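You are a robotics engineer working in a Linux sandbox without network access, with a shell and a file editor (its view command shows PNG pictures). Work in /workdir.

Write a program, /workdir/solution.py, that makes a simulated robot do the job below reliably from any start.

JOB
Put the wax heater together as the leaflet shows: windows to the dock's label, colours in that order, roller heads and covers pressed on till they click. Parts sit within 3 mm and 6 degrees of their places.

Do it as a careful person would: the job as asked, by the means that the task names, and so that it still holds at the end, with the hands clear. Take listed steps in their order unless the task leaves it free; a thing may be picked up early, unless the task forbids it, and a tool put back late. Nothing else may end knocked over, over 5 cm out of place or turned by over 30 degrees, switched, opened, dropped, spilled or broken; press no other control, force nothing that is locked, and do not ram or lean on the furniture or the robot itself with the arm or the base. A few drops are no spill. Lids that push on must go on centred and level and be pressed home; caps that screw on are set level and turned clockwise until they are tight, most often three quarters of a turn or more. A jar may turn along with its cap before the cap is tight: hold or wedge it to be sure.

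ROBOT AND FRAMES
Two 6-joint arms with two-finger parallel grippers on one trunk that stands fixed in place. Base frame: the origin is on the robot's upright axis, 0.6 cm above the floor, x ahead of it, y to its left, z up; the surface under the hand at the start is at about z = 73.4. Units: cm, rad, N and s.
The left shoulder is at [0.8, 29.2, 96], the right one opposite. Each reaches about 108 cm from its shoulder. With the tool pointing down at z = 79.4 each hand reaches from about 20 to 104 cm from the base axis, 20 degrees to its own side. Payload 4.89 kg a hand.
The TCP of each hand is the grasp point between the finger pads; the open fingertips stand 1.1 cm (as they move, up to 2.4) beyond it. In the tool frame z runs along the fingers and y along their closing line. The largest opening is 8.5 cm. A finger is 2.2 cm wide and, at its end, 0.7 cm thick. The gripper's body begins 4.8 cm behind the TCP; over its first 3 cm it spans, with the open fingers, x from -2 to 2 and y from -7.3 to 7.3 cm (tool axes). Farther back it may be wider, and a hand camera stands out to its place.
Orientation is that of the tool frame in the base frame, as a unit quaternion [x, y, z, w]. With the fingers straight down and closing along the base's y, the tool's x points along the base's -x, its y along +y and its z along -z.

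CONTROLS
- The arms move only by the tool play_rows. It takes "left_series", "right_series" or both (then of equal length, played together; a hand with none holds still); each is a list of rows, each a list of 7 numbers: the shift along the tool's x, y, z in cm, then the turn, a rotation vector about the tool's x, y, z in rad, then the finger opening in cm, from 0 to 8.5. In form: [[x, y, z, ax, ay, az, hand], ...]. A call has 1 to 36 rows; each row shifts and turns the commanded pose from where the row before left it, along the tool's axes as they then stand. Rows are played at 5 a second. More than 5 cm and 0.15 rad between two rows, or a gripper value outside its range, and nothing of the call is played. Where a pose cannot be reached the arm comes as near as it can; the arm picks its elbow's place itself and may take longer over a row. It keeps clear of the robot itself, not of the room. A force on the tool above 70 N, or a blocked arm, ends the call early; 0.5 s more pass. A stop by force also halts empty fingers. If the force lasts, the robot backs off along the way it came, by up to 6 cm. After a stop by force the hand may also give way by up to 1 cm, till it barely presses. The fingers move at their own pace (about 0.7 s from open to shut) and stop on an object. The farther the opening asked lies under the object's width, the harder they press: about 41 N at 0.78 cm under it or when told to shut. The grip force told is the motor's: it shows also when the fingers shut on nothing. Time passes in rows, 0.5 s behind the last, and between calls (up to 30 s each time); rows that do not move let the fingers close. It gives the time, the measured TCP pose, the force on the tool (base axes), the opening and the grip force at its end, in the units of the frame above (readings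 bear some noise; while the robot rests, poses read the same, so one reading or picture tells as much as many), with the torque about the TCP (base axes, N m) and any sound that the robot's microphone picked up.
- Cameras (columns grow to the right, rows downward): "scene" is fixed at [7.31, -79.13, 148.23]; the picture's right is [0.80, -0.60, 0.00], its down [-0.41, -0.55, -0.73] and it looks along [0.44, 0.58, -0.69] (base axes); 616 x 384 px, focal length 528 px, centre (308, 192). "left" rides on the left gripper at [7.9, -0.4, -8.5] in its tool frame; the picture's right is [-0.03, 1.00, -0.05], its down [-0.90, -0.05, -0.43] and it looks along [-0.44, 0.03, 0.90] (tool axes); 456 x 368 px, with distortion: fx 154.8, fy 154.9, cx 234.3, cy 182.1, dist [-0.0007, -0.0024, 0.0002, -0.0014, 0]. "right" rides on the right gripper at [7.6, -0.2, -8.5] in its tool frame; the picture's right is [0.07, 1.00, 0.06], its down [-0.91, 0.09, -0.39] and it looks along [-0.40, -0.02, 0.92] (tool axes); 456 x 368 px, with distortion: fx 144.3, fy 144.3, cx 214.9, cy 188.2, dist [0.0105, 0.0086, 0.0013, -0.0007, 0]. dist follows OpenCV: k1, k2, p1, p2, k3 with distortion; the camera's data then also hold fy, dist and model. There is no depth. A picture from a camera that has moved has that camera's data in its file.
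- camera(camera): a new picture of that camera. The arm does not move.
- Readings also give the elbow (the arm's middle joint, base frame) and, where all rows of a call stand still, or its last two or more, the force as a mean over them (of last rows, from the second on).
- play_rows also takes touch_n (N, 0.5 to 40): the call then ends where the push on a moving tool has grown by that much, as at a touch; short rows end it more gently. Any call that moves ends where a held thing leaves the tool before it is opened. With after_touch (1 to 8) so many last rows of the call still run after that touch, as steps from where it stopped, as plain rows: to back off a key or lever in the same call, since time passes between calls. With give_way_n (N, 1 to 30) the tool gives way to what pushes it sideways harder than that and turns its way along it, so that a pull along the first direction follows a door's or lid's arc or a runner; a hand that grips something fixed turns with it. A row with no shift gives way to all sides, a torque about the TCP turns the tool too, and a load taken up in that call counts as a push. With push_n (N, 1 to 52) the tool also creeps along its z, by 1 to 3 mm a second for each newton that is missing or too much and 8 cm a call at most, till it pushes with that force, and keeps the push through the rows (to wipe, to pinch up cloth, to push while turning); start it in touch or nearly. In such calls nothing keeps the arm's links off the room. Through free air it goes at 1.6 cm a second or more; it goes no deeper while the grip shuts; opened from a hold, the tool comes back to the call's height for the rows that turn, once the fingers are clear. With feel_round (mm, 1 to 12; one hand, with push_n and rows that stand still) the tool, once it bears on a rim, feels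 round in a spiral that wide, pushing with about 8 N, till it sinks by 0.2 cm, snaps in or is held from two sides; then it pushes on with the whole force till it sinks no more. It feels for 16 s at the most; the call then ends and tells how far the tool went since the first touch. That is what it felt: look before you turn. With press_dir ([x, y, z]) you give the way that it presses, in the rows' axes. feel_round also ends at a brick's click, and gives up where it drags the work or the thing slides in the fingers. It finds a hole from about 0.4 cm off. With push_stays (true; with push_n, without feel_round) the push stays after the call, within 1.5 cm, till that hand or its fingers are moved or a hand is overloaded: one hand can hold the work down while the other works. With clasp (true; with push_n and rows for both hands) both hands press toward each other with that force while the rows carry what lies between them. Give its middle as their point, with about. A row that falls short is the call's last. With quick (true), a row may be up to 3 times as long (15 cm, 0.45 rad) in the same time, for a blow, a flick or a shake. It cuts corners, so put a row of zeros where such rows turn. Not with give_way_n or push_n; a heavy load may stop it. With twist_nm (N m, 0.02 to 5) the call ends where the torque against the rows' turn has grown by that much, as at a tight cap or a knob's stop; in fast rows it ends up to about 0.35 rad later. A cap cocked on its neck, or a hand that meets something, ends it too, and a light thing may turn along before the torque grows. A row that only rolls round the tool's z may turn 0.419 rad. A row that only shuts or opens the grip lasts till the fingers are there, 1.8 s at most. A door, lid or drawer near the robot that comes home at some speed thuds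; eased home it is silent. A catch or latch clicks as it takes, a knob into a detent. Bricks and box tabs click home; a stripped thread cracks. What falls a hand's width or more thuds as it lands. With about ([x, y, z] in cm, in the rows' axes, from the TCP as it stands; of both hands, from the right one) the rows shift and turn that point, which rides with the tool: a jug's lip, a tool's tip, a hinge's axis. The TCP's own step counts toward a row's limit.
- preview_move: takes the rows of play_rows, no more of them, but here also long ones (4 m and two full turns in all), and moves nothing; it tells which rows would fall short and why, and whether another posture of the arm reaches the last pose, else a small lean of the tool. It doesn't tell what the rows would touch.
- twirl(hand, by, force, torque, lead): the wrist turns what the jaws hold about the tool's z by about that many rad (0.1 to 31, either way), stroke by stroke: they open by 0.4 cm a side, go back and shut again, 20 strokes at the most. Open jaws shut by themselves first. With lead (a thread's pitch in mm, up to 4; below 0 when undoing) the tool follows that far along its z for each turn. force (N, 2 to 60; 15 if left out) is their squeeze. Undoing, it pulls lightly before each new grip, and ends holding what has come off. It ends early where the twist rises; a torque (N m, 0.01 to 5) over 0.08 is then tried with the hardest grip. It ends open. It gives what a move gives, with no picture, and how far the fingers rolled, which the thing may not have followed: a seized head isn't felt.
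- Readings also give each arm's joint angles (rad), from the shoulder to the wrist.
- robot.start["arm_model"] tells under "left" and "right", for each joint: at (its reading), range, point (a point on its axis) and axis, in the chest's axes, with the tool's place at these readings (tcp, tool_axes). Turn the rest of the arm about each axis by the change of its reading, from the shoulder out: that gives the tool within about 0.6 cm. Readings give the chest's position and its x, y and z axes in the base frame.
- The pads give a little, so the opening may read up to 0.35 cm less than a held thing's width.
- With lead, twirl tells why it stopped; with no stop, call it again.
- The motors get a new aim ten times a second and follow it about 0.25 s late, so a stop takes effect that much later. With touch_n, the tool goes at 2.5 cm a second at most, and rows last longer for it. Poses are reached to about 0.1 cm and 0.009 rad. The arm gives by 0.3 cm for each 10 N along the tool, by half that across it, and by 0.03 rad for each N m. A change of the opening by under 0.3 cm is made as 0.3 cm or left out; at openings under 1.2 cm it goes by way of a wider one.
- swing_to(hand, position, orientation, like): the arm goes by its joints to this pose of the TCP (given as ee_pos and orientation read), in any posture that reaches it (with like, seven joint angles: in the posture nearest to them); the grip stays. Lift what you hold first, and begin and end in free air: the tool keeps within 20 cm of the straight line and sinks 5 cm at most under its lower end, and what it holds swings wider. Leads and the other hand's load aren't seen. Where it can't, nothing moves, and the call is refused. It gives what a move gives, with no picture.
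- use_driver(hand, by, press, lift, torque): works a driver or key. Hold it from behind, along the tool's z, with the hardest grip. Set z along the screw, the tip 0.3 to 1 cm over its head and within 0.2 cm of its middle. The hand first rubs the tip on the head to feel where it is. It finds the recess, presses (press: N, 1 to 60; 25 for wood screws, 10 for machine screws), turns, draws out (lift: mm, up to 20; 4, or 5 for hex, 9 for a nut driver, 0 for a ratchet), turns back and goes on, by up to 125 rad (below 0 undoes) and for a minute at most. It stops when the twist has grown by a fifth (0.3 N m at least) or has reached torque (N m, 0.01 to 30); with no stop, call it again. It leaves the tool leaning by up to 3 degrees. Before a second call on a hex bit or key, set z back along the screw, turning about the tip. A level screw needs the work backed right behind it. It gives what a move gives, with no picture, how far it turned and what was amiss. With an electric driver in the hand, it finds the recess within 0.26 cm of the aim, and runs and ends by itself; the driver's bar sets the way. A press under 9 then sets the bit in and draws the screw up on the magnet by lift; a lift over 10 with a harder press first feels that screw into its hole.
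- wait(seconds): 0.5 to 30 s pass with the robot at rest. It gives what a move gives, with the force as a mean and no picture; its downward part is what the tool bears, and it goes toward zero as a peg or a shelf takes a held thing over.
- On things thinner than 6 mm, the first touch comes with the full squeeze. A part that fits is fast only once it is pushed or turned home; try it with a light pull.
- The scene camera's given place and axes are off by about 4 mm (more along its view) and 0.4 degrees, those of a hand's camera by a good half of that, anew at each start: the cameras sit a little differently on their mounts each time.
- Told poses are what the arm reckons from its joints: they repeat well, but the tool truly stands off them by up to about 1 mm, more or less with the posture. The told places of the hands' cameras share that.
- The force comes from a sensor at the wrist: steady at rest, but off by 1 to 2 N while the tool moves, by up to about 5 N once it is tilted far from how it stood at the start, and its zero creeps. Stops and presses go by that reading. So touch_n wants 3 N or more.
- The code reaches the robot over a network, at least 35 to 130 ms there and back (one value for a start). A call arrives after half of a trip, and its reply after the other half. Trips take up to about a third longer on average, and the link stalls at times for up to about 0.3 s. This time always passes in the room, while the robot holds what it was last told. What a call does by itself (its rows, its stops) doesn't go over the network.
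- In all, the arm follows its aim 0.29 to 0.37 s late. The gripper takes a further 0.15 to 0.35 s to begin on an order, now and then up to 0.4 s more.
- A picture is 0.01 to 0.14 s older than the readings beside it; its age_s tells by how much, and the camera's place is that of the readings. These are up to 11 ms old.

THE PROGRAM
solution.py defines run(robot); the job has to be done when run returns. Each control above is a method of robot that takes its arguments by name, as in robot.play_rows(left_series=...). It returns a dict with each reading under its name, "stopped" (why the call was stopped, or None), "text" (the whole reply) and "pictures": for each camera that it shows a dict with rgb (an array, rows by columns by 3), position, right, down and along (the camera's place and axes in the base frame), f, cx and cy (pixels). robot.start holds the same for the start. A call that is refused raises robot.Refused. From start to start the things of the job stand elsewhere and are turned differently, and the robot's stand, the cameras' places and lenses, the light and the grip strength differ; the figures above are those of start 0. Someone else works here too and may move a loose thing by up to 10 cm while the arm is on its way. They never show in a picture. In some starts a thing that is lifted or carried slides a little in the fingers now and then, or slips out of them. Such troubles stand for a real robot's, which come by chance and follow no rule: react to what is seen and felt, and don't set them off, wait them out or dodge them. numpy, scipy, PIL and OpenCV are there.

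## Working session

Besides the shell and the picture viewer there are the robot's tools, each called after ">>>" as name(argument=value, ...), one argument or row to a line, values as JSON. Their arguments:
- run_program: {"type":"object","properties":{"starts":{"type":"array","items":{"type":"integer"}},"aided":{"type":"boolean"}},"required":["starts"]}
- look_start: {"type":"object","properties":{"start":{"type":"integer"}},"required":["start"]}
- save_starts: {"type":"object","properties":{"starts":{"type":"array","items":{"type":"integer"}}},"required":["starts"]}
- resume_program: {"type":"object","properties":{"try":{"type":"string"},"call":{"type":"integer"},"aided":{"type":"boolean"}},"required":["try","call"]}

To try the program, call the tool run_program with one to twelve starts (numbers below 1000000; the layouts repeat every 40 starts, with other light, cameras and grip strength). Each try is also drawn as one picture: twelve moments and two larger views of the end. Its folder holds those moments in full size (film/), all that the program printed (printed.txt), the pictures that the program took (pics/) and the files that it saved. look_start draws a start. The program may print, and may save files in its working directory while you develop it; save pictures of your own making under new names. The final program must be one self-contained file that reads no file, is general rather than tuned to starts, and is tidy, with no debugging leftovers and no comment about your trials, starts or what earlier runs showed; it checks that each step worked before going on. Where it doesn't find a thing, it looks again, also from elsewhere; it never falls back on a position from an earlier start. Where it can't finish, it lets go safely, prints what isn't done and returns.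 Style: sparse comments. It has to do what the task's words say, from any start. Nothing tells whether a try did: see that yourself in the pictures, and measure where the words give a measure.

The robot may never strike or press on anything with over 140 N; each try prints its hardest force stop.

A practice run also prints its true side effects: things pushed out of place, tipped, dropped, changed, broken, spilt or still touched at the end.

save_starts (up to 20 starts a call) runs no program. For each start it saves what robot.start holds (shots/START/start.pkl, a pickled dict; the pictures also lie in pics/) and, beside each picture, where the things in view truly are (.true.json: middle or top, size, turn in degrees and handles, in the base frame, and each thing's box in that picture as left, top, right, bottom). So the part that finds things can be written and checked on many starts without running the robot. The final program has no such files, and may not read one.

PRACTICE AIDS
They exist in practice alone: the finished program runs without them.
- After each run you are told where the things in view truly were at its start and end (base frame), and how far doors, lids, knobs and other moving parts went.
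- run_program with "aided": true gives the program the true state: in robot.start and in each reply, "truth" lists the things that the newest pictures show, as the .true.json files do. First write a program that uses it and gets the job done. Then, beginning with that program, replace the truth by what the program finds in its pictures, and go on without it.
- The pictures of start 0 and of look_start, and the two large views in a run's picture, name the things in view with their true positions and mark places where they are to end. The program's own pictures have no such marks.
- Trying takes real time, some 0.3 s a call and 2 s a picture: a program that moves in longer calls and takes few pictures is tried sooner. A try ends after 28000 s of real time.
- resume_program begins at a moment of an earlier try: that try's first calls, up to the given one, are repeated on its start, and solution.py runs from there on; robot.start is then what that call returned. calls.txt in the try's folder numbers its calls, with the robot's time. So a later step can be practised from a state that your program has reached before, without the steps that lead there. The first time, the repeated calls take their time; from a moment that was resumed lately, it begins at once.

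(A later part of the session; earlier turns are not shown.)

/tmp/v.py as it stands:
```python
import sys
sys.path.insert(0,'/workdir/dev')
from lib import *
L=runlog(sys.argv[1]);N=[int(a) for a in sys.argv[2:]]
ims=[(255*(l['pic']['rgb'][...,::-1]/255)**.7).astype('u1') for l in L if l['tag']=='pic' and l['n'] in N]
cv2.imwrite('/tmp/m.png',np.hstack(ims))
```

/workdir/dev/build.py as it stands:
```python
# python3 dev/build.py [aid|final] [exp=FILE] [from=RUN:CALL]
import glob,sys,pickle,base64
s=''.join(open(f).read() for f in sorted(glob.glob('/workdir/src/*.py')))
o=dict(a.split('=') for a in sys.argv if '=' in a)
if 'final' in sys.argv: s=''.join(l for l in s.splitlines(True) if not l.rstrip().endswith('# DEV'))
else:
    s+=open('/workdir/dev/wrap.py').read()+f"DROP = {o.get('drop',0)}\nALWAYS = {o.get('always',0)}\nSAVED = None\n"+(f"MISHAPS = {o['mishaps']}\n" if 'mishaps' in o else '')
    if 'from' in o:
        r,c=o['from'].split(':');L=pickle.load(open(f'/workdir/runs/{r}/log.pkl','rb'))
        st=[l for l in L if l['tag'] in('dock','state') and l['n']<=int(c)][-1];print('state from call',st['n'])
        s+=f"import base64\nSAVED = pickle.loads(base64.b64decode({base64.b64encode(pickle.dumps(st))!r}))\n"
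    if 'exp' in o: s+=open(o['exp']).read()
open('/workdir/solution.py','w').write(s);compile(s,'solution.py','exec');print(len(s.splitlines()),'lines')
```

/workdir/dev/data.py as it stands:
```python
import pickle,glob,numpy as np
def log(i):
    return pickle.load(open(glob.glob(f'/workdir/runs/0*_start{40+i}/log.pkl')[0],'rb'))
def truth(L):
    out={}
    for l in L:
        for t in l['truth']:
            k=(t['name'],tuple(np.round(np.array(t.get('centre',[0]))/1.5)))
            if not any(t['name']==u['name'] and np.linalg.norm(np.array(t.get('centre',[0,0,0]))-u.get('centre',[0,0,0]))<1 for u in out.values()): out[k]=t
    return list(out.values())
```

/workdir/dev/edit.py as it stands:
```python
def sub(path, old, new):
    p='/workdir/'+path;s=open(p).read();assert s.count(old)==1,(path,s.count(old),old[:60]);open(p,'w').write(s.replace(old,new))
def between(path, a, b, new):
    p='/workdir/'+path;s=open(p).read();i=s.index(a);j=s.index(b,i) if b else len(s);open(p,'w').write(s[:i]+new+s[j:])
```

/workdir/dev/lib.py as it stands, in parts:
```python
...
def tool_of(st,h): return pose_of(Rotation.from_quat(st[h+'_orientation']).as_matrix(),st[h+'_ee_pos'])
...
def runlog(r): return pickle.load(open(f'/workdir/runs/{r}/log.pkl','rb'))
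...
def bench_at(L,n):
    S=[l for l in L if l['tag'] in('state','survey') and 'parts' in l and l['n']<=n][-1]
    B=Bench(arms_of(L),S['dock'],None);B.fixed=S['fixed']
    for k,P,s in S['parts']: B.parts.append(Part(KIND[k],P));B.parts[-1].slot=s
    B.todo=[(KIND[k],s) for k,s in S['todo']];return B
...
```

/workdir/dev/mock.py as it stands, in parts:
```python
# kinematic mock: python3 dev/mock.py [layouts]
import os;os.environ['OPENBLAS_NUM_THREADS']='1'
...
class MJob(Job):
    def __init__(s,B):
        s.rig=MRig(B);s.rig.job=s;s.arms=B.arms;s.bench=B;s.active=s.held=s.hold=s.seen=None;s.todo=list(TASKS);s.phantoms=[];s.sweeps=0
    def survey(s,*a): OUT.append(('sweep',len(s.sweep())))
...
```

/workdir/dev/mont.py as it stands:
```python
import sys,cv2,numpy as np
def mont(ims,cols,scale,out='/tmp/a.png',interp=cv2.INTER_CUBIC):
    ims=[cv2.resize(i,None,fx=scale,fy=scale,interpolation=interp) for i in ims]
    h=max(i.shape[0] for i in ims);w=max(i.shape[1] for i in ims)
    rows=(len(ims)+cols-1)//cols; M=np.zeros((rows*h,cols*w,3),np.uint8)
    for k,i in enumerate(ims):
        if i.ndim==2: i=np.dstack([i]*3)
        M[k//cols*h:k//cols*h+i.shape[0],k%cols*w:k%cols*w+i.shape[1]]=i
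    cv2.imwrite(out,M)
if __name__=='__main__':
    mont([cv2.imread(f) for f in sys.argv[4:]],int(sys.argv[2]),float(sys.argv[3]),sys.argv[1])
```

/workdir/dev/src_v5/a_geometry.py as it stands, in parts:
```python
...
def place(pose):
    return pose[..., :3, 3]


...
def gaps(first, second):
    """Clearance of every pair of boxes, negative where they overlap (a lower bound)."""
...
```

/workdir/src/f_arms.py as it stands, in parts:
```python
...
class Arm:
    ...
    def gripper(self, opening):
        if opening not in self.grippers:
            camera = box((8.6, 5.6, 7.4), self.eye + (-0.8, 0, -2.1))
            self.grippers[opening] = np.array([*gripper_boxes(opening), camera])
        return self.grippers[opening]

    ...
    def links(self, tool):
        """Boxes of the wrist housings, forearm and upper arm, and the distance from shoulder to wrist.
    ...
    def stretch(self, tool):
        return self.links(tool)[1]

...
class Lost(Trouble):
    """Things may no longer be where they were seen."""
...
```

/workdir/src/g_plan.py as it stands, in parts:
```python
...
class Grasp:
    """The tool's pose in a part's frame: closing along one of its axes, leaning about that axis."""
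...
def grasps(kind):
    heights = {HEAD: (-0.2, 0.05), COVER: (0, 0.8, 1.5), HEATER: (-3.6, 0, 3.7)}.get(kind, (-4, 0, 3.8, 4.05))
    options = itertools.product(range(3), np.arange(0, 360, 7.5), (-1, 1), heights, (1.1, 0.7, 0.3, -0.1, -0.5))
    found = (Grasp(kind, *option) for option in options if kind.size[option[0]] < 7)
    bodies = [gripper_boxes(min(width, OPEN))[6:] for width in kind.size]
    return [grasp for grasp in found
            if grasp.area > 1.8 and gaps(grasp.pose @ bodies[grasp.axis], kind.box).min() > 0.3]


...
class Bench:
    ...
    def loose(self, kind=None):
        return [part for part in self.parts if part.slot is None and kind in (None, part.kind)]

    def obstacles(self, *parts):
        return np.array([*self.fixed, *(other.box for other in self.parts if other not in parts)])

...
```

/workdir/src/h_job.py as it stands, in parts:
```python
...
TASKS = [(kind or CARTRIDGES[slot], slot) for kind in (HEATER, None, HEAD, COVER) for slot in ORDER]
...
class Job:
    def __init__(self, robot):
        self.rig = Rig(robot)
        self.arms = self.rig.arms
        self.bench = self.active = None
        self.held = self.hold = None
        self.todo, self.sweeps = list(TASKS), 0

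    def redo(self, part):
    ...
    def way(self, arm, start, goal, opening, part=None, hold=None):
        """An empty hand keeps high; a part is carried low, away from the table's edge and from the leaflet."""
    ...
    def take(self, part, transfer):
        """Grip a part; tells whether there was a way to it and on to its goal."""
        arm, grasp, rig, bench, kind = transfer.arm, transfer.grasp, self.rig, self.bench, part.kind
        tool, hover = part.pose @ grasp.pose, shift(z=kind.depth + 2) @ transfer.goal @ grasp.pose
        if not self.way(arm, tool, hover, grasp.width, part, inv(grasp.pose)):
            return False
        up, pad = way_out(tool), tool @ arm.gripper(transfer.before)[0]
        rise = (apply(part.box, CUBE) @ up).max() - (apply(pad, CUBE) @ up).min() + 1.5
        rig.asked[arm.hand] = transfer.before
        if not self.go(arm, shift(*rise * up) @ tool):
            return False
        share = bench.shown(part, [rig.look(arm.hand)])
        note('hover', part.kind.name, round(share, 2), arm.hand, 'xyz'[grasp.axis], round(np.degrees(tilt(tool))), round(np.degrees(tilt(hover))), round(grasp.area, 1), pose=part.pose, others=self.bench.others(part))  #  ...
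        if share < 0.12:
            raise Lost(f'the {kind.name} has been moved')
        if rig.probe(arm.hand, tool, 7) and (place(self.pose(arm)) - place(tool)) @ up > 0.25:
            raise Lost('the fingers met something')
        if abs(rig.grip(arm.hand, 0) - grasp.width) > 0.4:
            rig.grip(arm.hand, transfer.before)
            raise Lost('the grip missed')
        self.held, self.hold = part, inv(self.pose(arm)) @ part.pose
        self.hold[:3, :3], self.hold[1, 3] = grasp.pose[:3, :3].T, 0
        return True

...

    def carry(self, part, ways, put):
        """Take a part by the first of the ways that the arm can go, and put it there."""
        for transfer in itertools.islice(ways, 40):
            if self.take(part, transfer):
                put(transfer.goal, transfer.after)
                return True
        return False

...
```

View /workdir/runs/026_start98/film.png

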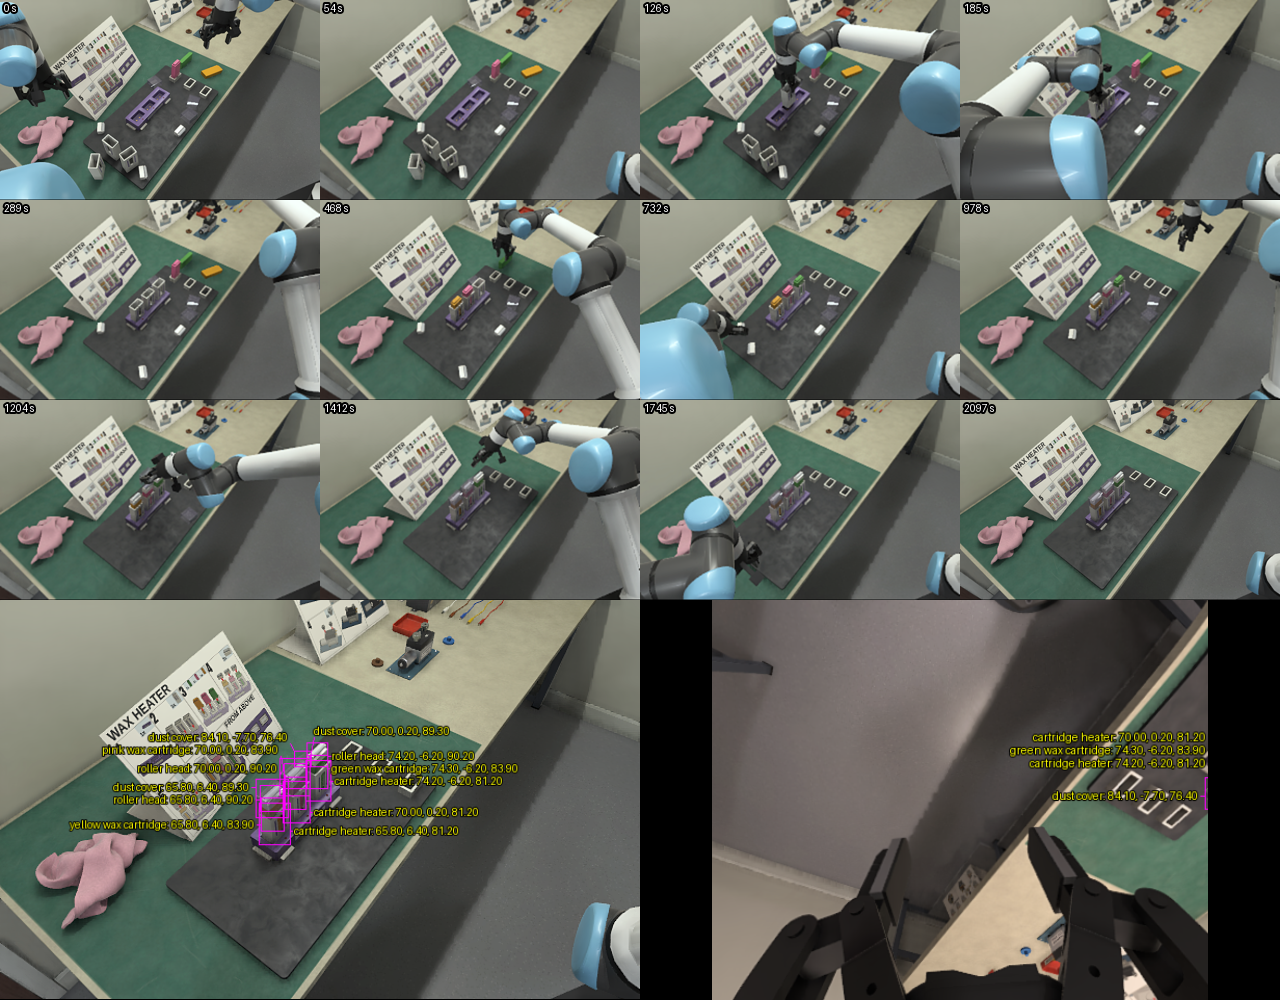

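```bash
cd /workdir; cat > /tmp/t4.py <<'E'
exec(open('/workdir/dev/lib.py').read())
L=runlog('026_start98')
for n in (369,371,441,443):
  for l in L:
    if l['tag']=='rows' and l['n']==n:
        s=l['state'];print(n,len(l['args']['right_series']),l['args']['right_series'][0],s['stopped'],s['right_ee_pos'],s['right_ft_force'],s['right_wrist_torque'],s['right_opening'],s['right_joint angles'])
        T=tool_of(s,'right')
print(s['text'][:600])
B=bench_at(L,443);A=B.arms[1];print(inv(B.dock)@T,A.stretch(T));print(inv(B.dock)@B.fixed[-3]);print(inv(B.dock)@B.loose()[0].pose)
print(gaps(np.array([*T@A.gripper(7.6),*A.links(T)[0]]),B.obstacles(B.loose()[0])).min(1),gaps(np.array([*T@A.gripper(7.6),*A.links(T)[0]]),B.obstacles(B.loose()[0])).argmin(1),len(B.fixed))
E
python3 /tmp/t4.py; python3 /tmp/v.py 026_start98 442; ls runs/026_start98/film
```

```text
369 4 [0.0, -1.4210854715202004e-14, 3.8527397260274086, -5.3926038442842604e-33, -1.232595164407831e-32, 1.8028361977065276e-17, 7.0] None [85.67, -7.24, 81.28] [-0.1, 1.1, 0.7] [-0.16, -0.04, 0.03] 7.0 [0.257, 1.105, 0.0, 0.712, 1.813, 1.573, -1.642]
371 10 [-0.0029914011036559886, 0.004297833125750117, 0.39292022627573997, 0.0003255978031356757, -0.0002324540092916526, -0.0002564059354213584, 7.0] stopped in row 7 (right hand): the force on the tool changed by as much as was asked; the commanded pose now lies on the row's line, as far along as the tool got [85.72, -7.22, 79.69] [0.2, 1.0, 2.2] [-0.15, 0.03, 0.04] 7.0 [0.257, 1.124, 0.0, 0.716, 1.833, 1.573, -1.642]
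441 34 [-0.4279934412573425, 0.11028676908499335, -0.7971290586901603, -2.1687065664390548e-17, -3.481535810675462e-18, -9.010548268089949e-17, 7.0] None [85.58, -7.14, 81.31] [-0.2, 1.3, 0.6] [-0.21, -0.04, 0.03] 7.0 [0.258, 1.101, 0.0, 0.719, 1.819, 1.573, -1.639]
443 10 [0.0038019191706681, -0.0018648080218326868, 0.39591225806671987, 0.0001626811206704157, -0.00011619201183384162, -0.00037898772992448545, 7.0] stopped in row 7 (right hand): the force on the tool changed by as much as was asked; the commanded pose now lies on the row's line, as far along as the tool got [85.59, -7.14, 79.69] [0.4, 1.4, 2.0] [-0.15, 0.02, 0.01] 7.0 [0.258, 1.119, 0.0, 0.726, 1.84, 1.573, -1.639]
clock: 1460.9
left_ee_pos: [42.03, 57.95, 112.12]
left_orientation: [-0.201, 0.98, 0.0, -0.002]
left_ft_force: [-1.1, 0.2, -0.6]
left_wrist_torque: [-0.03, -0.14, -0.03]
left_opening: 8.48
left_gripper_force: 0.1
left_joint angles: [-0.763, -0.286, 0.0, 1.868, 1.578, 1.573, -0.358]
left_elbow: [-2.2, 33.2, 136.81]
right_ee_pos: [85.59, -7.14, 79.69]
right_orientation: [0.813, -0.583, -0.001, 0.003]
right_ft_force: [0.4, 1.4, 2.0]
right_wrist_torque: [-0.15, 0.02, 0.01]
right_opening: 7.0
right_gripper_force: 0.4
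right_joint angles: [0.258, 1.119, 0.0, 0.726, 1.84, 1.573, -1.639]
right_elbow: [
[[ 0.97 -0.25  0.   14.61]
 [-0.25 -0.97 -0.01  9.1 ]
 [ 0.    0.01 -1.    4.94]
 [ 0.    0.    0.    1.  ]] 76.41602086447108
[[22.59 -1.89 -0.94 -1.06]
 [ 4.34  9.82  4.91 33.88]
 [-0.    0.   13.75 12.55]
 [ 0.    0.    0.    1.  ]]
[[-0.24 -0.    0.97 14.25]
 [-0.97 -0.   -0.24  7.6 ]
 [ 0.   -1.   -0.    1.7 ]
 [ 0.    0.    0.    1.  ]]
[ 1.22  3.46  0.93  4.45  1.31  7.34  1.05  7.44  1.43  5.02  3.82  4.36  2.95  3.82  7.1   5.75  6.72  7.34 11.51] [ 2  1  2  1 21  1 21  8 21 21 26 21 21 26 21 20 31 29  2] 21
00_0s.png
01_54s.png
02_126s.png
03_185s.png
04_289s.png
05_468s.png
06_732s.png
07_978s.png
08_1204s.png
09_1412s.png
10_1745s.png
11_2097s.png
```

View /tmp/m.png

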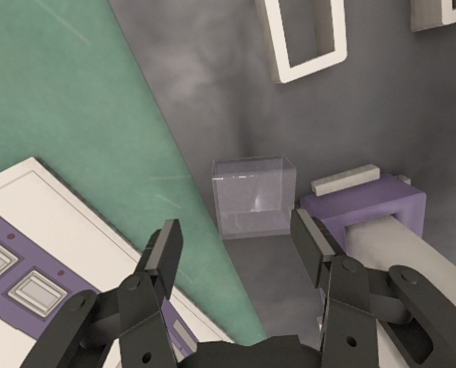

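```bash
cd /workdir; cat > /tmp/e.py <<'E'
exec(open('/workdir/dev/edit.py').read())
between('src/g_plan.py','    options = itertools.product(range(3), np.arange(0, 360, 7.5)','    bodies = [','''    found = (Grasp(kind, axis, *option) for axis in range(3) if kind.size[axis] < 7 for option in itertools.product(
        np.arange(0, 360, 7.5), (-1, 1), heights if axis < 2 else (0,), (1.1, 0.7, 0.3, -0.1, -0.5)))
''')
J='src/h_job.py'
sub(J,'''        self.todo, self.sweeps = list(TASKS), 0
''','''        self.todo, self.misses, self.sweeps = list(TASKS), [], 0
''')
sub(J,'''            raise Lost(f'the {kind.name} has been moved')
''','''            raise Lost(f'the {kind.name} has been moved')
        self.misses.append(tool)
''')
sub(J,'''            raise Lost('the grip missed')
''','''            raise Lost('the grip missed')
        self.misses.pop()
''')
sub(J,'''    def carry(self, part, ways, put):
        """Take a part by the first of the ways that the arm can go, and put it there."""
        for transfer in itertools.islice(ways, 40):
''','''    def missed(self, tool):
        """How often a grasp much like this one has failed."""
        return sum(norm(place(tool - miss)) < 1.2 and abs(np.diag(inv(miss) @ tool)).min() > 0.95
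                   for miss in self.misses)

    def carry(self, part, ways, put):
        """Take a part by the first of the ways that the arm can go, and put it there."""
        for transfer in itertools.islice((way for way in ways if self.missed(part.pose @ way.grasp.pose) < 2), 40):
''')
sub('dev/mock.py','s.phantoms=[]','s.misses=[]')
E
python3 /tmp/e.py; cat > /tmp/t5.py <<'E'
exec(open('/workdir/dev/lib.py').read())
L=runlog('025_start92')
for l in L:
    if l['tag']=='rows' and 336<=l['n']<=338: s=l['state'];print(l['n'],s['left_ee_pos'],s['left_opening'],s['left_ft_force'],s['stopped'])
E
python3 /tmp/t5.py; grep -h "hover.* z " runs/019*/notes.txt runs/02[0145]*/notes.txt | awk '{print $3}' | sort | uniq -c; sed -n 116,126p runs/025_start92/notes.txt | cut -c1-130; timeout 560 python3 dev/mock.py > /tmp/mock.txt; grep -c "left 0" /tmp/mock.txt; grep -E "TROUBLE|STOP" /tmp/mock.txt | cut -c1-300
```

```text
336 [33.34, 40.01, 77.01] 4.93 [0.1, -0.1, 0.7] None
337 [33.38, 40.06, 77.46] 1.44 [-2.5, -1.1, 15.8] None
338 [33.39, 40.06, 77.48] 4.93 [0.0, -0.2, 0.9] None
      9 cover
     11 roller
366 survey 4 12
366 found roller head 0.61 | true-est [ 0.09 -0.12  0.07] yaw -1.3 tilt 117/116
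366 found cover 0.6 | true-est [ 0.01 -0.05  0.04] yaw 1.1 tilt 90/91
366 found cover 0.42 | true-est [ 0.14 -0.02  0.04] yaw 89.9 tilt 90/84
366 found cover 0.39 0.3 0.61 | true-est [0.03 0.06 0.12] yaw 88.5 tilt 99/79
366 state 4
375 inspect roller head 4 0.76 5.48 | true-est [ 0.06 -0.07  0.03] yaw 0.2 tilt 117/116
375 MOVE roller head 0.25
377 hover roller head 0.59 left x 11 15 3.2 | true-est [ 0.06 -0.07  0.03] yaw 0.2 tilt 117/116
385 released roller head | true-est [-0.12  0.03 -0.01] yaw 0.2 tilt 90/90
385 state 4
40
```

```bash
cd /workdir; python3 dev/build.py final; python3 dev/lint.py; python3 dev/build.py; df -h /workdir | tail -1
```

```text
1898 lines
attrs never read set()
undefined run {'trouble'}
undefined play {'refusal'}
undefined work {'trouble'}
False False
1989 lines
/dev/vda        252G   13G   69G  16% /
```

>>> run_program(
  starts=[138,81,84,87,89,97,99,101,102,103],
  aided=true,
)

```text
start 138: the program ran to its end; ended at 2164 s after 1041 calls; force stops 0; side effects: none; picture: runs/027_start138/film.png
truly, at the start (base frame, cm): cartridge heater middle [48.3, 27.2, 79.7], turned -20.0 degrees; yellow wax cartridge middle [82.9, -40.0, 75.6], turned -173.0 degrees; cartridge heater middle [46.5, 15.2, 80.9], turned -71.0 degrees; pink wax cartridge middle [85.0, -19.3, 81.2], turned 123.0 degrees; cartridge heater middle [53.4, 20.2, 80.9], turned -147.0 degrees; green wax cartridge middle [95.1, -29.9, 76.8], turned 122.0 degrees; roller head middle [41.7, 11.6, 76.8], turned -10.0 degrees; dust cover middle [84.2, -7.7, 77.3], turned 109.0 degrees; roller head middle [53.7, -8.7, 76.8], turned -61.0 degrees; dust cover middle [59.5, -15.5, 77.3], turned 24.0 degrees; roller head middle [66.6, 22.8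, 76.8], turned -13.0 degrees; dust cover middle [65.9, -20.4, 77.3], turned 47.0 degrees; heater dock middle [69.9, 0.1, 77.4], turned -57.0 degrees; black job board middle [66.2, -2.4, 76.1], turned -57.0 degrees; towel middle [71.9, 44.5, 76.9], its own corners [[78.5, 52.8, 76.6], [80.7, 42.3, 74.7], [80.4, 43.5, 75.3], [60.1, 51.7, 75.5]], 23% lying open
truly, at the end (base frame, cm): 
Not done: cover 3
clock 2163.5 real 2034 cpu 259 111 TROUBLE stopped in row 15 (right hand): the he 473 TROUBLE stopped in row 18 (right hand): the he 564 TROUBLE there is no room to take the cover

start 81: the program ran to its end; ended at 1212 s after 513 calls; force stops 0; side effects: none; picture: runs/027_start81/film.png
truly, at the start (base frame, cm): cartridge heater middle [73.9, 24.9, 80.3], turned 56.0 degrees; yellow wax cartridge middle [93.9, -16.0, 80.6], turned 119.0 degrees; cartridge heater middle [59.4, 18.6, 80.3], turned 106.0 degrees; pink wax cartridge middle [90.8, -19.9, 80.6], turned -76.0 degrees; cartridge heater middle [64.5, 28.9, 80.3], turned 78.0 degrees; green wax cartridge middle [81.6, -32.6, 79.4], turned 89.0 degrees; roller head middle [86.6, 8.4, 76.2], turned 179.0 degrees; dust cover middle [60.5, 2.8, 76.7], turned 31.0 degrees; roller head middle [50.0, 25.0, 75.0], turned -59.0 degrees; dust cover middle [74.5, -10.0, 76.7], turned -64.0 degrees; roller head middle [85.6, -9.6, 76.2], turned -157.0 degrees; dust cover middle [64.4, 10.6, 76.7], turned 153.0 degrees; black job board middle [76.0, 2.0, 75.5], turned -60.0 degrees; towel middle [84.2, 48.5, 76.3], its own corners [[91.3, 56.4, 76.0], [92.9, 45.8, 74.1], [92.6, 47.0, 74.7], [72.8, 56.3, 74.9]], 23% lying open; heater dock middle [79.9, 4.2, 76.8], turned -60.0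 degrees
truly, at the end (base frame, cm): cartridge heater middle [83.7, -2.3, 81.5], turned -60.0 degrees; yellow wax cartridge middle [76.2, 10.9, 84.2], turned 120.0 degrees; cartridge heater middle [79.9, 4.3, 81.5], turned -60.0 degrees; pink wax cartridge middle [79.9, 4.3, 84.2], turned -59.0 degrees; cartridge heater middle [76.1, 10.9, 81.5], turned -60.0 degrees; green wax cartridge middle [83.7, -2.3, 84.2], turned 120.0 degrees; roller head middle [79.9, 4.3, 90.5], turned 120.0 degrees; dust cover middle [83.7, -2.3, 89.6], turned 120.0 degrees; roller head middle [83.7, -2.3, 90.5], turned 120.0 degrees; dust cover middle [76.1, 10.9, 89.6], turned 120.0 degrees; roller head middle [76.1, 10.9, 90.5], turned 120.0 degrees; dust cover middle [79.9, 4.3, 89.6], turned 120.0 degrees
clock 1211.6 real 1252 cpu 78 129 TROUBLE stopped in row 11 (left hand): the hel 196 TROUBLE stopped in row 8 (right hand): the hel

start 84: the program ran to its end; ended at 2779 s after 1363 calls; force stops 0; side effects: none; picture: runs/027_start84/film.png
truly, at the start (base frame, cm): cartridge heater middle [34.0, 34.8, 75.6], turned -120.0 degrees; yellow wax cartridge middle [41.3, -35.5, 79.5], turned -2.0 degrees; cartridge heater middle [29.7, 24.5, 80.4], turned 83.0 degrees; pink wax cartridge middle [50.2, -25.6, 80.7], turned 91.0 degrees; cartridge heater middle [47.4, 32.4, 79.2], turned 42.0 degrees; green wax cartridge middle [51.5, -40.9, 75.0], turned -13.0 degrees; roller head middle [36.7, 22.4, 76.2], turned -165.0 degrees; dust cover middle [47.7, -18.0, 76.8], turned 107.0 degrees; roller head middle [44.5, 20.7, 76.2], turned 171.0 degrees; dust cover middle [28.7, 13.2, 76.8], turned 49.0 degrees; roller head middle [57.2, 6.0, 76.2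], turned 51.0 degrees; dust cover middle [34.3, -12.4, 76.8], turned -30.0 degrees; wax heater leaflet middle [75.2, -9.1, 87.1], turned -93.0 degrees; heater dock middle [47.8, -1.2, 76.9], turned -89.0 degrees; towel middle [73.1, 35.3, 76.3], its own corners [[83.2, 38.8, 76.1], [79.4, 28.8, 74.1], [79.7, 30.0, 74.7], [67.0, 47.7, 75.0]], 23% lying open; black job board middle [43.3, -1.2, 75.6], turned -89.0 degrees
truly, at the end (base frame, cm): cartridge heater middle [48.1, -8.6, 81.6], turned 91.0 degrees; yellow wax cartridge middle [47.8, 6.5, 84.3], turned -89.0 degrees; cartridge heater middle [47.9, -1.1, 81.6], turned -89.0 degrees; pink wax cartridge middle [48.0, -1.1, 84.3], turned 91.0 degrees; cartridge heater middle [47.8, 6.5, 81.6], turned -89.0 degrees; green wax cartridge middle [48.0, -8.5, 92.5], turned -89.0 degrees; roller head middle [36.8, 22.4, 76.2], turned -165.0 degrees; dust cover middle [35.9, -1.4, 76.8], turned 1.0 degrees; roller head middle [44.5, 20.7, 76.2], turned 171.0 degrees; dust cover middle [28.7, 13.2, 76.8], turned 49.0 degrees; roller head middle [39.2, 36.7, 75.0], turned 46.0 degrees; dust cover middle [34.3, -12.4, 76.8], turned -30.0 degrees; pump head middle [60.0, -78.8, 80.7], turned -89.0 degrees
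Not done: green cartridge 3, roller head 2, roller head 1, roller head 3, cover 2, cover 1, cover 3
clock 2778.6 real 2807 cpu 215 144 TROUBLE the heater has been moved 438 TROUBLE the green cartridge does not go into i 502 TROUBLE the green cartridge is not home

start 87: the program ran to its end; ended at 1096 s after 456 calls; force stops 0; side effects: none; picture: runs/027_start87/film.png
truly, at the start (base frame, cm): cartridge heater middle [52.7, 27.2, 80.6], turned 142.0 degrees; yellow wax cartridge middle [67.2, -33.3, 79.7], turned -94.0 degrees; cartridge heater middle [53.0, 20.4, 80.6], turned -7.0 degrees; pink wax cartridge middle [78.0, -35.9, 75.3], turned 2.0 degrees; cartridge heater middle [62.8, 34.0, 79.4], turned -13.0 degrees; green wax cartridge middle [58.4, -33.6, 79.7], turned -173.0 degrees; roller head middle [77.9, 27.4, 76.5], turned 84.0 degrees; dust cover middle [56.9, -9.7, 77.0], turned 120.0 degrees; roller head middle [49.5, -15.9, 75.3], turned 93.0 degrees; dust cover middle [73.9, -15.7, 77.0], turned -125.0 degrees; roller head middle [82.0, -5.1, 76.5], turned 49.0 degrees; dust cover middle [65.8, -16.4, 77.0], turned 90.0 degrees; heater dock middle [71.3, 1.5, 77.1], turned -85.0 degrees; black job board middle [66.9, 1.1, 75.8], turned -85.0 degrees; towel middle [94.2, 39.6, 76.6], its own corners [[104.0, 43.8, 76.3], [100.9, 33.5, 74.4], [101.1, 34.7, 75.0], [87.3, 51.6, 75.2]], 23% lying open
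truly, at the end (base frame, cm): cartridge heater middle [72.0, -6.1, 81.8], turned -85.0 degrees; yellow wax cartridge middle [70.7, 9.0, 84.5], turned -86.0 degrees; cartridge heater middle [71.3, 1.5, 81.8], turned -85.0 degrees; pink wax cartridge middle [71.4, 1.5, 84.5], turned 95.0 degrees; cartridge heater middle [70.7, 9.0, 81.8], turned -85.0 degrees; green wax cartridge middle [72.0, -6.0, 84.5], turned -85.0 degrees; roller head middle [71.4, 1.5, 90.8], turned 95.0 degrees; dust cover middle [71.3, 1.5, 89.9], turned 95.0 degrees; roller head middle [72.0, -6.0, 90.8], turned 95.0 degrees; dust cover middle [70.7, 9.0, 89.9], turned 95.0 degrees; roller head middle [70.7, 9.0, 90.8], turned 95.0 degrees; dust cover middle [72.0, -6.1, 89.9], turned 95.0 degrees
clock 1095.6 real 1179 cpu 72

start 89: the program ran to its end; ended at 975 s after 431 calls; force stops 0; side effects: none; picture: runs/027_start89/film.png
truly, at the start (base frame, cm): cartridge heater middle [34.4, 12.5, 79.7], turned 0.0 degrees; yellow wax cartridge middle [47.2, -38.0, 78.8], turned -52.0 degrees; cartridge heater middle [42.6, 13.2, 79.7], turned 62.0 degrees; pink wax cartridge middle [50.5, -28.8, 80.0], turned 89.0 degrees; cartridge heater middle [56.8, 21.7, 79.7], turned -94.0 degrees; green wax cartridge middle [41.2, -17.2, 80.0], turned 21.0 degrees; roller head middle [42.2, 23.7, 75.5], turned -132.0 degrees; dust cover middle [33.5, -18.3, 77.2], turned -166.0 degrees; roller head middle [33.7, 6.4, 75.5], turned 79.0 degrees; dust cover middle [32.5, -8.5, 76.1], turned 69.0 degrees; roller head middle [58.9, -10.2, 75.5], turned 85.0 degrees; dust cover middle [57.5, -26.1, 76.1], turned -10.0 degrees; wax heater leaflet middle [75.4, -18.3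, 86.4], turned -102.0 degrees; towel middle [78.1, 30.2, 75.6], its own corners [[88.4, 32.8, 75.4], [83.9, 23.2, 73.4], [84.3, 24.3, 74.0], [73.0, 43.0, 74.3]], 23% lying open; heater dock middle [50.0, -4.3, 76.2], turned -94.0 degrees; black job board middle [45.5, -4.0, 74.9], turned -94.0 degrees
truly, at the end (base frame, cm): cartridge heater middle [49.5, -11.8, 80.9], turned -94.0 degrees; yellow wax cartridge middle [50.6, 3.4, 83.6], turned -93.0 degrees; cartridge heater middle [50.1, -4.2, 80.9], turned -94.0 degrees; pink wax cartridge middle [50.1, -4.3, 83.6], turned 86.0 degrees; cartridge heater middle [50.5, 3.4, 80.9], turned -93.0 degrees; green wax cartridge middle [49.5, -11.8, 83.6], turned 87.0 degrees; roller head middle [50.6, 3.4, 89.8], turned 87.0 degrees; dust cover middle [50.5, 3.4, 89.0], turned 87.0 degrees; roller head middle [50.1, -4.2, 89.8], turned 87.0 degrees; dust cover middle [50.1, -4.2, 89.0], turned 86.0 degrees; roller head middle [49.5, -11.8, 89.8], turned 86.0 degrees; dust cover middle [49.5, -11.8, 89.0], turned 86.0 degrees; pump head middle [56.2, -82.6, 80.0], turned -94.0 degrees
clock 974.8 real 1089 cpu 53

start 97: the program ran to its end; ended at 1272 s after 566 calls; force stops 0; side effects: none; picture: runs/027_start97/film.png
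truly, at the start (base frame, cm): cartridge heater middle [55.9, 34.5, 80.2], turned 98.0 degrees; yellow wax cartridge middle [37.6, -27.0, 81.7], turned 77.0 degrees; cartridge heater middle [43.5, 25.9, 81.4], turned 64.0 degrees; pink wax cartridge middle [58.5, -13.3, 81.7], turned 102.0 degrees; cartridge heater middle [51.6, 28.1, 81.4], turned 8.0 degrees; green wax cartridge middle [51.6, -24.1, 81.7], turned 86.0 degrees; roller head middle [60.2, 0.0, 77.2], turned -74.0 degrees; dust cover middle [33.2, 0.6, 77.8], turned 21.0 degrees; roller head middle [46.0, -16.6, 77.2], turned 97.0 degrees; dust cover middle [42.3, 17.3, 77.8], turned -89.0 degrees; roller head middle [61.5, 20.7, 77.2], turned -129.0 degrees; dust cover middle [34.5, 12.4, 77.8], turned -34.0 degrees; heater dock middle [51.7, 0.5, 77.9], turned -95.0 degrees; wax heater leaflet middle [77.7, -7.0, 88.1], turned -87.0 degrees; black job board middle [47.2, 0.9, 76.6], turned -95.0 degrees; towel middle [80.7, 34.2, 77.3], its own corners [[91.0, 36.6, 77.1], [86.3, 27.0, 75.1], [86.7, 28.1, 75.7], [75.9, 47.1, 76.0]], 23% lying open
truly, at the end (base frame, cm): cartridge heater middle [51.8, 0.5, 82.6], turned -95.0 degrees; yellow wax cartridge middle [52.4, 8.1, 85.3], turned -96.0 degrees; cartridge heater middle [51.1, -7.2, 82.6], turned -95.0 degrees; pink wax cartridge middle [51.8, 0.6, 85.3], turned 85.0 degrees; cartridge heater middle [52.4, 8.1, 82.6], turned -95.0 degrees; green wax cartridge middle [51.1, -7.1, 85.3], turned 85.0 degrees; roller head middle [51.8, 0.6, 91.5], turned 86.0 degrees; dust cover middle [51.8, 0.5, 90.7], turned 85.0 degrees; roller head middle [51.1, -7.1, 91.5], turned 85.0 degrees; dust cover middle [51.1, -7.2, 90.7], turned 86.0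 degrees; roller head middle [52.4, 8.1, 91.6], turned 85.0 degrees; dust cover middle [52.4, 8.1, 90.7], turned -95.0 degrees; pump head middle [55.9, -78.0, 81.7], turned -95.0 degrees
clock 1271.9 real 1312 cpu 77 209 TROUBLE stopped in row 5 (left hand): the held 251 TROUBLE stopped in row 11 (left hand): the hel 305 TROUBLE the pink cartridge has been moved

start 99: the program ran to its end; ended at 943 s after 412 calls; force stops 0; side effects: none; picture: runs/027_start99/film.png
truly, at the start (base frame, cm): cartridge heater middle [51.7, 7.0, 80.7], turned -140.0 degrees; yellow wax cartridge middle [60.5, -25.3, 79.8], turned -169.0 degrees; cartridge heater middle [54.6, 24.2, 80.7], turned -92.0 degrees; pink wax cartridge middle [79.0, -5.6, 81.0], turned 4.0 degrees; cartridge heater middle [78.8, 31.9, 80.7], turned -46.0 degrees; green wax cartridge middle [62.9, -14.8, 81.0], turned -100.0 degrees; roller head middle [85.0, 27.9, 76.6], turned -12.0 degrees; dust cover middle [45.0, -10.1, 77.1], turned 71.0 degrees; roller head middle [53.8, 39.7, 75.7], turned 55.0 degrees; dust cover middle [47.3, -22.9, 76.6], turned 35.0 degrees; roller head middle [64.6, 41.9, 75.4], turned -78.0 degrees; dust cover middle [74.0, -10.4, 77.1], turned -45.0 degrees; black job board middle [66.1, 6.6, 75.9], turned -103.0 degrees; heater dock middle [70.5, 5.6, 77.2], turned -103.0 degrees
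truly, at the end (base frame, cm): cartridge heater middle [70.6, 5.6, 81.9], turned -103.0 degrees; cartridge heater middle [68.8, -1.8, 81.9], turned -103.0 degrees; green wax cartridge middle [68.8, -1.8, 84.6], turned -103.0 degrees; dust cover middle [68.8, -1.8, 90.0], turned 77.0 degrees; roller head middle [68.8, -1.8, 90.9], turned 77.0 degrees; dust cover middle [72.3, 13.0, 90.0], turned 77.0 degrees; pump head middle [63.4, -72.7, 81.0], turned -103.0 degrees
clock 942.6 real 1004 cpu 59

start 101: the program ran to its end; ended at 904 s after 392 calls; force stops 0; side effects: none; picture: runs/027_start101/film.png
truly, at the start (base frame, cm): cartridge heater middle [62.5, 21.3, 80.7], turned -45.0 degrees; yellow wax cartridge middle [75.0, -38.6, 75.4], turned -175.0 degrees; cartridge heater middle [68.5, 27.8, 80.7], turned 82.0 degrees; pink wax cartridge middle [80.3, -21.3, 81.0], turned -114.0 degrees; cartridge heater middle [84.8, 27.7, 80.7], turned 166.0 degrees; green wax cartridge middle [63.6, -40.9, 75.4], turned 152.0 degrees; roller head middle [61.8, 2.1, 76.6], turned -49.0 degrees; dust cover middle [66.1, -15.3, 77.1], turned 91.0 degrees; roller head middle [59.5, 10.4, 76.6], turned -17.0 degrees; dust cover middle [67.7, 13.6, 77.1], turned -85.0 degrees; roller head middle [75.6, 21.2, 76.6], turned -16.0 degrees; dust cover middle [87.0, -14.5, 77.1], turned 19.0 degrees; black job board middle [75.9, 0.8, 75.9], turned -86.0 degrees; heater dock middle [80.4, 1.2, 77.2], turned -86.0 degrees
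truly, at the end (base frame, cm): cartridge heater middle [80.5, 1.1, 81.9], turned -86.0 degrees; yellow wax cartridge middle [79.8, 8.7, 84.6], turned -86.0 degrees; cartridge heater middle [81.0, -6.5, 81.9], turned -86.0 degrees; pink wax cartridge middle [80.4, 1.2, 84.6], turned -86.0 degrees; cartridge heater middle [79.8, 8.7, 81.9], turned -86.0 degrees; green wax cartridge middle [81.1, -6.5, 84.6], turned -86.0 degrees; roller head middle [80.4, 1.2, 90.9], turned 94.0 degrees; dust cover middle [79.8, 8.7, 90.0], turned 94.0 degrees; roller head middle [79.8, 8.7, 90.9], turned 95.0 degrees; dust cover middle [80.5, 1.1, 90.0], turned 94.0 degrees; roller head middle [81.0, -6.5, 90.9], turned 95.0 degrees; dust cover middle [81.0, -6.5, 90.0], turned 94.0 degrees
clock 904.0 real 978 cpu 47

start 102: the program ran to its end; ended at 930 s after 394 calls; force stops 0; side effects: none; picture: runs/027_start102/film.png
truly, at the start (base frame, cm): cartridge heater middle [84.3, 21.5, 79.8], turned 141.0 degrees; yellow wax cartridge middle [66.4, -29.8, 80.1], turned 125.0 degrees; cartridge heater middle [67.5, 14.2, 79.8], turned 116.0 degrees; pink wax cartridge middle [71.4, -35.7, 78.9], turned 177.0 degrees; cartridge heater middle [78.9, 18.3, 79.8], turned -21.0 degrees; green wax cartridge middle [78.6, -6.6, 80.1], turned -161.0 degrees; roller head middle [53.9, 27.4, 75.6], turned -56.0 degrees; dust cover middle [64.1, -18.9, 76.2], turned -118.0 degrees; roller head middle [60.3, 22.3, 75.6], turned -177.0 degrees; dust cover middle [56.8, -6.5, 76.2], turned -5.0 degrees; roller head middle [81.2, 9.8, 75.6], turned 105.0 degrees; dust cover middle [73.6, -20.4, 76.2], turned -4.0 degrees; black job board middle [66.6, -3.1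, 75.0], turned -94.0 degrees; heater dock middle [71.1, -3.4, 76.3], turned -94.0 degrees
truly, at the end (base frame, cm): cartridge heater middle [70.6, -11.0, 81.0], turned -95.0 degrees; yellow wax cartridge middle [71.8, 4.1, 83.7], turned 85.0 degrees; cartridge heater middle [71.2, -3.5, 81.0], turned -95.0 degrees; pink wax cartridge middle [71.3, -3.4, 83.7], turned 85.0 degrees; cartridge heater middle [71.8, 4.1, 81.0], turned -94.0 degrees; green wax cartridge middle [70.6, -11.0, 83.7], turned 86.0 degrees; roller head middle [71.2, -3.4, 90.0], turned 86.0 degrees; dust cover middle [71.2, -3.5, 89.1], turned 85.0 degrees; roller head middle [70.6, -11.0, 90.0], turned 86.0 degrees; dust cover middle [71.8, 4.1, 89.1], turned 85.0 degrees; roller head middle [71.8, 4.1, 90.0], turned 86.0 degrees; dust cover middle [70.6, -11.0, 89.1], turned 86.0 degrees
clock 929.6 real 1010 cpu 43

start 103: the program ran to its end; ended at 2453 s after 1038 calls; force stops 0; side effects: wax dock tipped; picture: runs/027_start103/film.png
truly, at the start (base frame, cm): cartridge heater middle [57.1, 10.0, 81.1], turned 46.0 degrees; yellow wax cartridge middle [53.2, -46.0, 75.7], turned 5.0 degrees; cartridge heater middle [38.4, -3.2, 81.1], turned -105.0 degrees; pink wax cartridge middle [53.9, -33.5, 81.4], turned 90.0 degrees; cartridge heater middle [53.7, 30.7, 77.4], turned -91.0 degrees; green wax cartridge middle [36.4, -45.7, 75.7], turned -6.0 degrees; roller head middle [33.1, -4.7, 76.9], turned -89.0 degrees; dust cover middle [41.7, -21.2, 77.5], turned -108.0 degrees; roller head middle [46.3, -28.0, 76.9], turned -17.0 degrees; dust cover middle [34.8, -13.1, 77.5], turned 167.0 degrees; roller head middle [41.4, 23.9, 75.7], turned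 -128.0 degrees; dust cover middle [61.5, -37.4, 77.5], turned -143.0 degrees; wax heater leaflet middle [81.0, -16.3, 87.8], turned -93.0 degrees; heater dock middle [52.1, -9.0, 77.6], turned -90.0 degrees; black job board middle [47.6, -9.0, 76.3], turned -90.0 degrees; towel middle [78.3, 26.9, 77.0], its own corners [[88.5, 30.1, 76.8], [84.4, 20.2, 74.9], [84.8, 21.3, 75.4], [72.5, 39.4, 75.7]], 23% lying open
truly, at the end (base frame, cm): cartridge heater middle [67.9, -7.2, 78.6], turned -130.0 degrees; yellow wax cartridge middle [71.7, -3.2, 75.7], turned -97.0 degrees; cartridge heater middle [65.2, -13.3, 77.3], turned -118.0 degrees; pink wax cartridge middle [67.6, -14.6, 76.8], turned 62.0 degrees; cartridge heater middle [59.1, -18.7, 78.6], turned -121.0 degrees; green wax cartridge middle [66.2, -23.2, 76.8], turned 57.0 degrees; roller head middle [33.1, -4.7, 76.9], turned -89.0 degrees; dust cover middle [41.7, -21.2, 77.5], turned -108.0 degrees; roller head middle [46.3, -28.0, 76.9], turned -17.0 degrees; dust cover middle [34.8, -13.1, 77.5], turned 167.0 degrees; roller head middle [41.4, 23.9, 75.7], turned -128.0 degrees; dust cover middle [61.5, -37.4, 77.5], turned -143.0 degrees
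Not done: heater 2, heater 1, heater 3, pink cartridge 2, yellow cartridge 1, green cartridge 3, roller head 2, roller head 1, roller head 3, cover 2, cover 1, cover 3
clock 2453.4 real 2732 cpu 800 109 TROUBLE stopped in row 14 (left hand): the hel 249 TROUBLE the green cartridge is not home 360 TROUBLE the yellow cartridge is not home
```

```bash
cd /workdir; grep -E "^[0-9]+ ([A-Z]|state|inspect|hover|window|carried|released|found)" runs/027_start84/notes.txt | awk '$1<445' | grep -v -E "found (cover|roller|yellow|pink|green)" | cut -c1-125 | head -75
```

```text
48 found heater 0.79 | true-est [0.04 0.   0.03] yaw -0.4 tilt 90/90
48 found heater 0.79 | true-est [-0.05 -0.04  0.03] yaw -0.1 tilt 0/0
48 found heater 0.75 | true-est [-0.06  0.09  0.03] yaw -0.8 tilt 0/0
48 state 12
56 inspect cover 4 0.49 1.14 | true-est [-0.01  0.08  0.03] yaw 1.0 tilt 90/90
64 inspect cover 8 0.48 1.61 | true-est [-0.    0.08  0.03] yaw 0.8 tilt 90/90
64 MOVE cover early
68 hover cover 0.45 left z 8 7 6.0 | true-est [-0.    0.08  0.03] yaw 0.8 tilt 90/90
75 released cover | true-est [ 0.03 -0.03  0.03] yaw 0.1 tilt 90/90
83 inspect heater 4 0.86 1.8 | true-est [-0.    0.04  0.03] yaw -0.4 tilt 0/0
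85 hover heater 0.71 left y 0 0 5.7 | true-est [-0.    0.04  0.03] yaw -0.4 tilt 0/0
90 carried heater 3.39 0.82 0.3 | true-est [-0.04 -0.05 -0.01] yaw 0.0 tilt 0/0
98 released heater | true-est [ 0.05 -0.    4.48] yaw 0.1 tilt 0/0
99 state 11
108 inspect heater 4 0.8 2.22 | true-est [-0.02 -0.04  0.03] yaw -0.5 tilt 0/0
111 hover heater 0.7 left y 0 0 5.7 | true-est [-0.02 -0.04  0.03] yaw -0.5 tilt 0/0
116 carried heater 3.39 0.82 0.3 | true-est [-0.03  0.02  0.02] yaw 0.0 tilt 0/0
124 released heater | true-est [ 0.02 -0.    4.38] yaw 0.1 tilt 0/0
125 state 10
134 inspect heater 4 0.8 0.33 | true-est [0.06 0.01 0.03] yaw -0.2 tilt 90/90
142 inspect heater 8 0.83 0.38 | true-est [ 0.05 -0.    0.03] yaw -0.2 tilt 90/90
142 MOVE heater 0.25
144 hover heater 0.02 left x 0 0 6.2 | true-est [5.65 2.9  0.03] yaw 2.8 tilt 90/90
144 TROUBLE the heater has been moved
171 found heater 0.86 | true-est [0.01 0.05 0.03] yaw 0.4 tilt 90/90
171 state 10
182 inspect heater 4 0.82 0.01 | true-est [0.04 0.06 0.03] yaw 0.4 tilt 90/90
190 inspect heater 8 0.83 0.02 | true-est [0.03 0.04 0.03] yaw 0.3 tilt 90/90
192 hover heater 0.87 left x 45 45 5.2 | true-est [0.03 0.04 0.03] yaw 0.3 tilt 90/90
196 carried heater 5.6 0.84 0.4 | true-est [-0.02  0.01 -0.03] yaw 0.5 tilt 180/0
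205 released heater | true-est [-0.29 -0.01  4.18] yaw 0.1 tilt 180/0
208 window 0.8 17.7 0.71 11.9
208 window 0.86 15.8 0.84 12.1
208 window 0.57 9.8 0.6 8.0
208 state 9
217 inspect pink cartridge 4 0.7 8.08 | true-est [0.05 0.07 0.03] yaw 0.1 tilt 0/0
220 hover pink cartridge 0.55 left y 0 0 4.0 | true-est [0.05 0.07 0.03] yaw 0.1 tilt 0/0
224 carried pink cartridge 2.31 0.71 0.5 | true-est [-0.03  0.04  0.01] yaw -0.5 tilt 1/0
232 released pink cartridge | true-est [-0.07  0.13 10.28] yaw -0.9 tilt 1/0
233 state 8
242 inspect yellow cartridge 4 0.62 9.3 | true-est [0.01 0.05 0.03] yaw 0.3 tilt 0/0
244 hover yellow cartridge 0.44 right y 0 0 4.0 | true-est [0.01 0.05 0.03] yaw 0.3 tilt 0/0
248 carried yellow cartridge 2.27 0.8 1.3 | true-est [-0.01  0.2   0.05] yaw 0.1 tilt 1/0
252 SLID yellow cartridge | true-est [-0.   -0.   -0.02] yaw 0.1 tilt 1/2
260 released yellow cartridge | true-est [-0.16  0.25  9.98] yaw 0.1 tilt 1/0
261 state 7
269 inspect green cartridge 4 0.55 2.22 | true-est [ 0.15  0.03 -0.12] yaw 0.5 tilt 90/88
269 MOVE green cartridge 0.25
271 hover green cartridge 0.34 right x 15 75 2.3 | true-est [ 0.15  0.03 -0.12] yaw 0.5 tilt 90/88
277 released green cartridge | true-est [17.15 -1.5  -4.47] yaw 76.1 tilt 90/0
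277 state 7
285 inspect green cartridge 4 0.46 6.01 | true-est [0.1  0.08 0.03] yaw 1.2 tilt 0/0
287 hover green cartridge 0.46 right y 0 0 4.0 | true-est [0.1  0.08 0.03] yaw 1.2 tilt 0/0
292 carried green cartridge 2.27 0.76 0.4 | true-est [ 0.01  0.04 -0.01] yaw 0.0 tilt 1/0
296 PECK green cartridge 8.15
300 carried green cartridge 2.27 0.75 0.7 | true-est [-0.02  0.02  0.02] yaw 0.0 tilt 0/0
303 SLID green cartridge | true-est [-0.03  0.04  0.01] yaw 0.0 tilt 0/1
307 PECK green cartridge 8.17
315 PECK green cartridge 8.16
322 PECK green cartridge 8.18
329 PECK green cartridge 8.16
337 PECK green cartridge 8.16
342 carried green cartridge 2.27 0.72 0.3 | true-est [ 0.02  0.07 -0.07] yaw -0.4 tilt 0/0
345 SLID green cartridge | true-est [-0.   -0.02 -0.13] yaw -0.4 tilt 0/1
349 PECK green cartridge 8.24
356 PECK green cartridge 8.23
364 PECK green cartridge 8.24
372 PECK green cartridge 8.23
379 PECK green cartridge 8.21
386 PECK green cartridge 8.23
394 PECK green cartridge 8.22
399 carried green cartridge 2.27 0.75 0.4 | true-est [ 0.04 -0.07 -0.02] yaw 0.1 tilt 0/0
402 SLID green cartridge | true-est [-0.   -0.06 -0.01] yaw 0.1 tilt 0/0
406 PECK green cartridge 8.22
413 PECK green cartridge 8.22
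```

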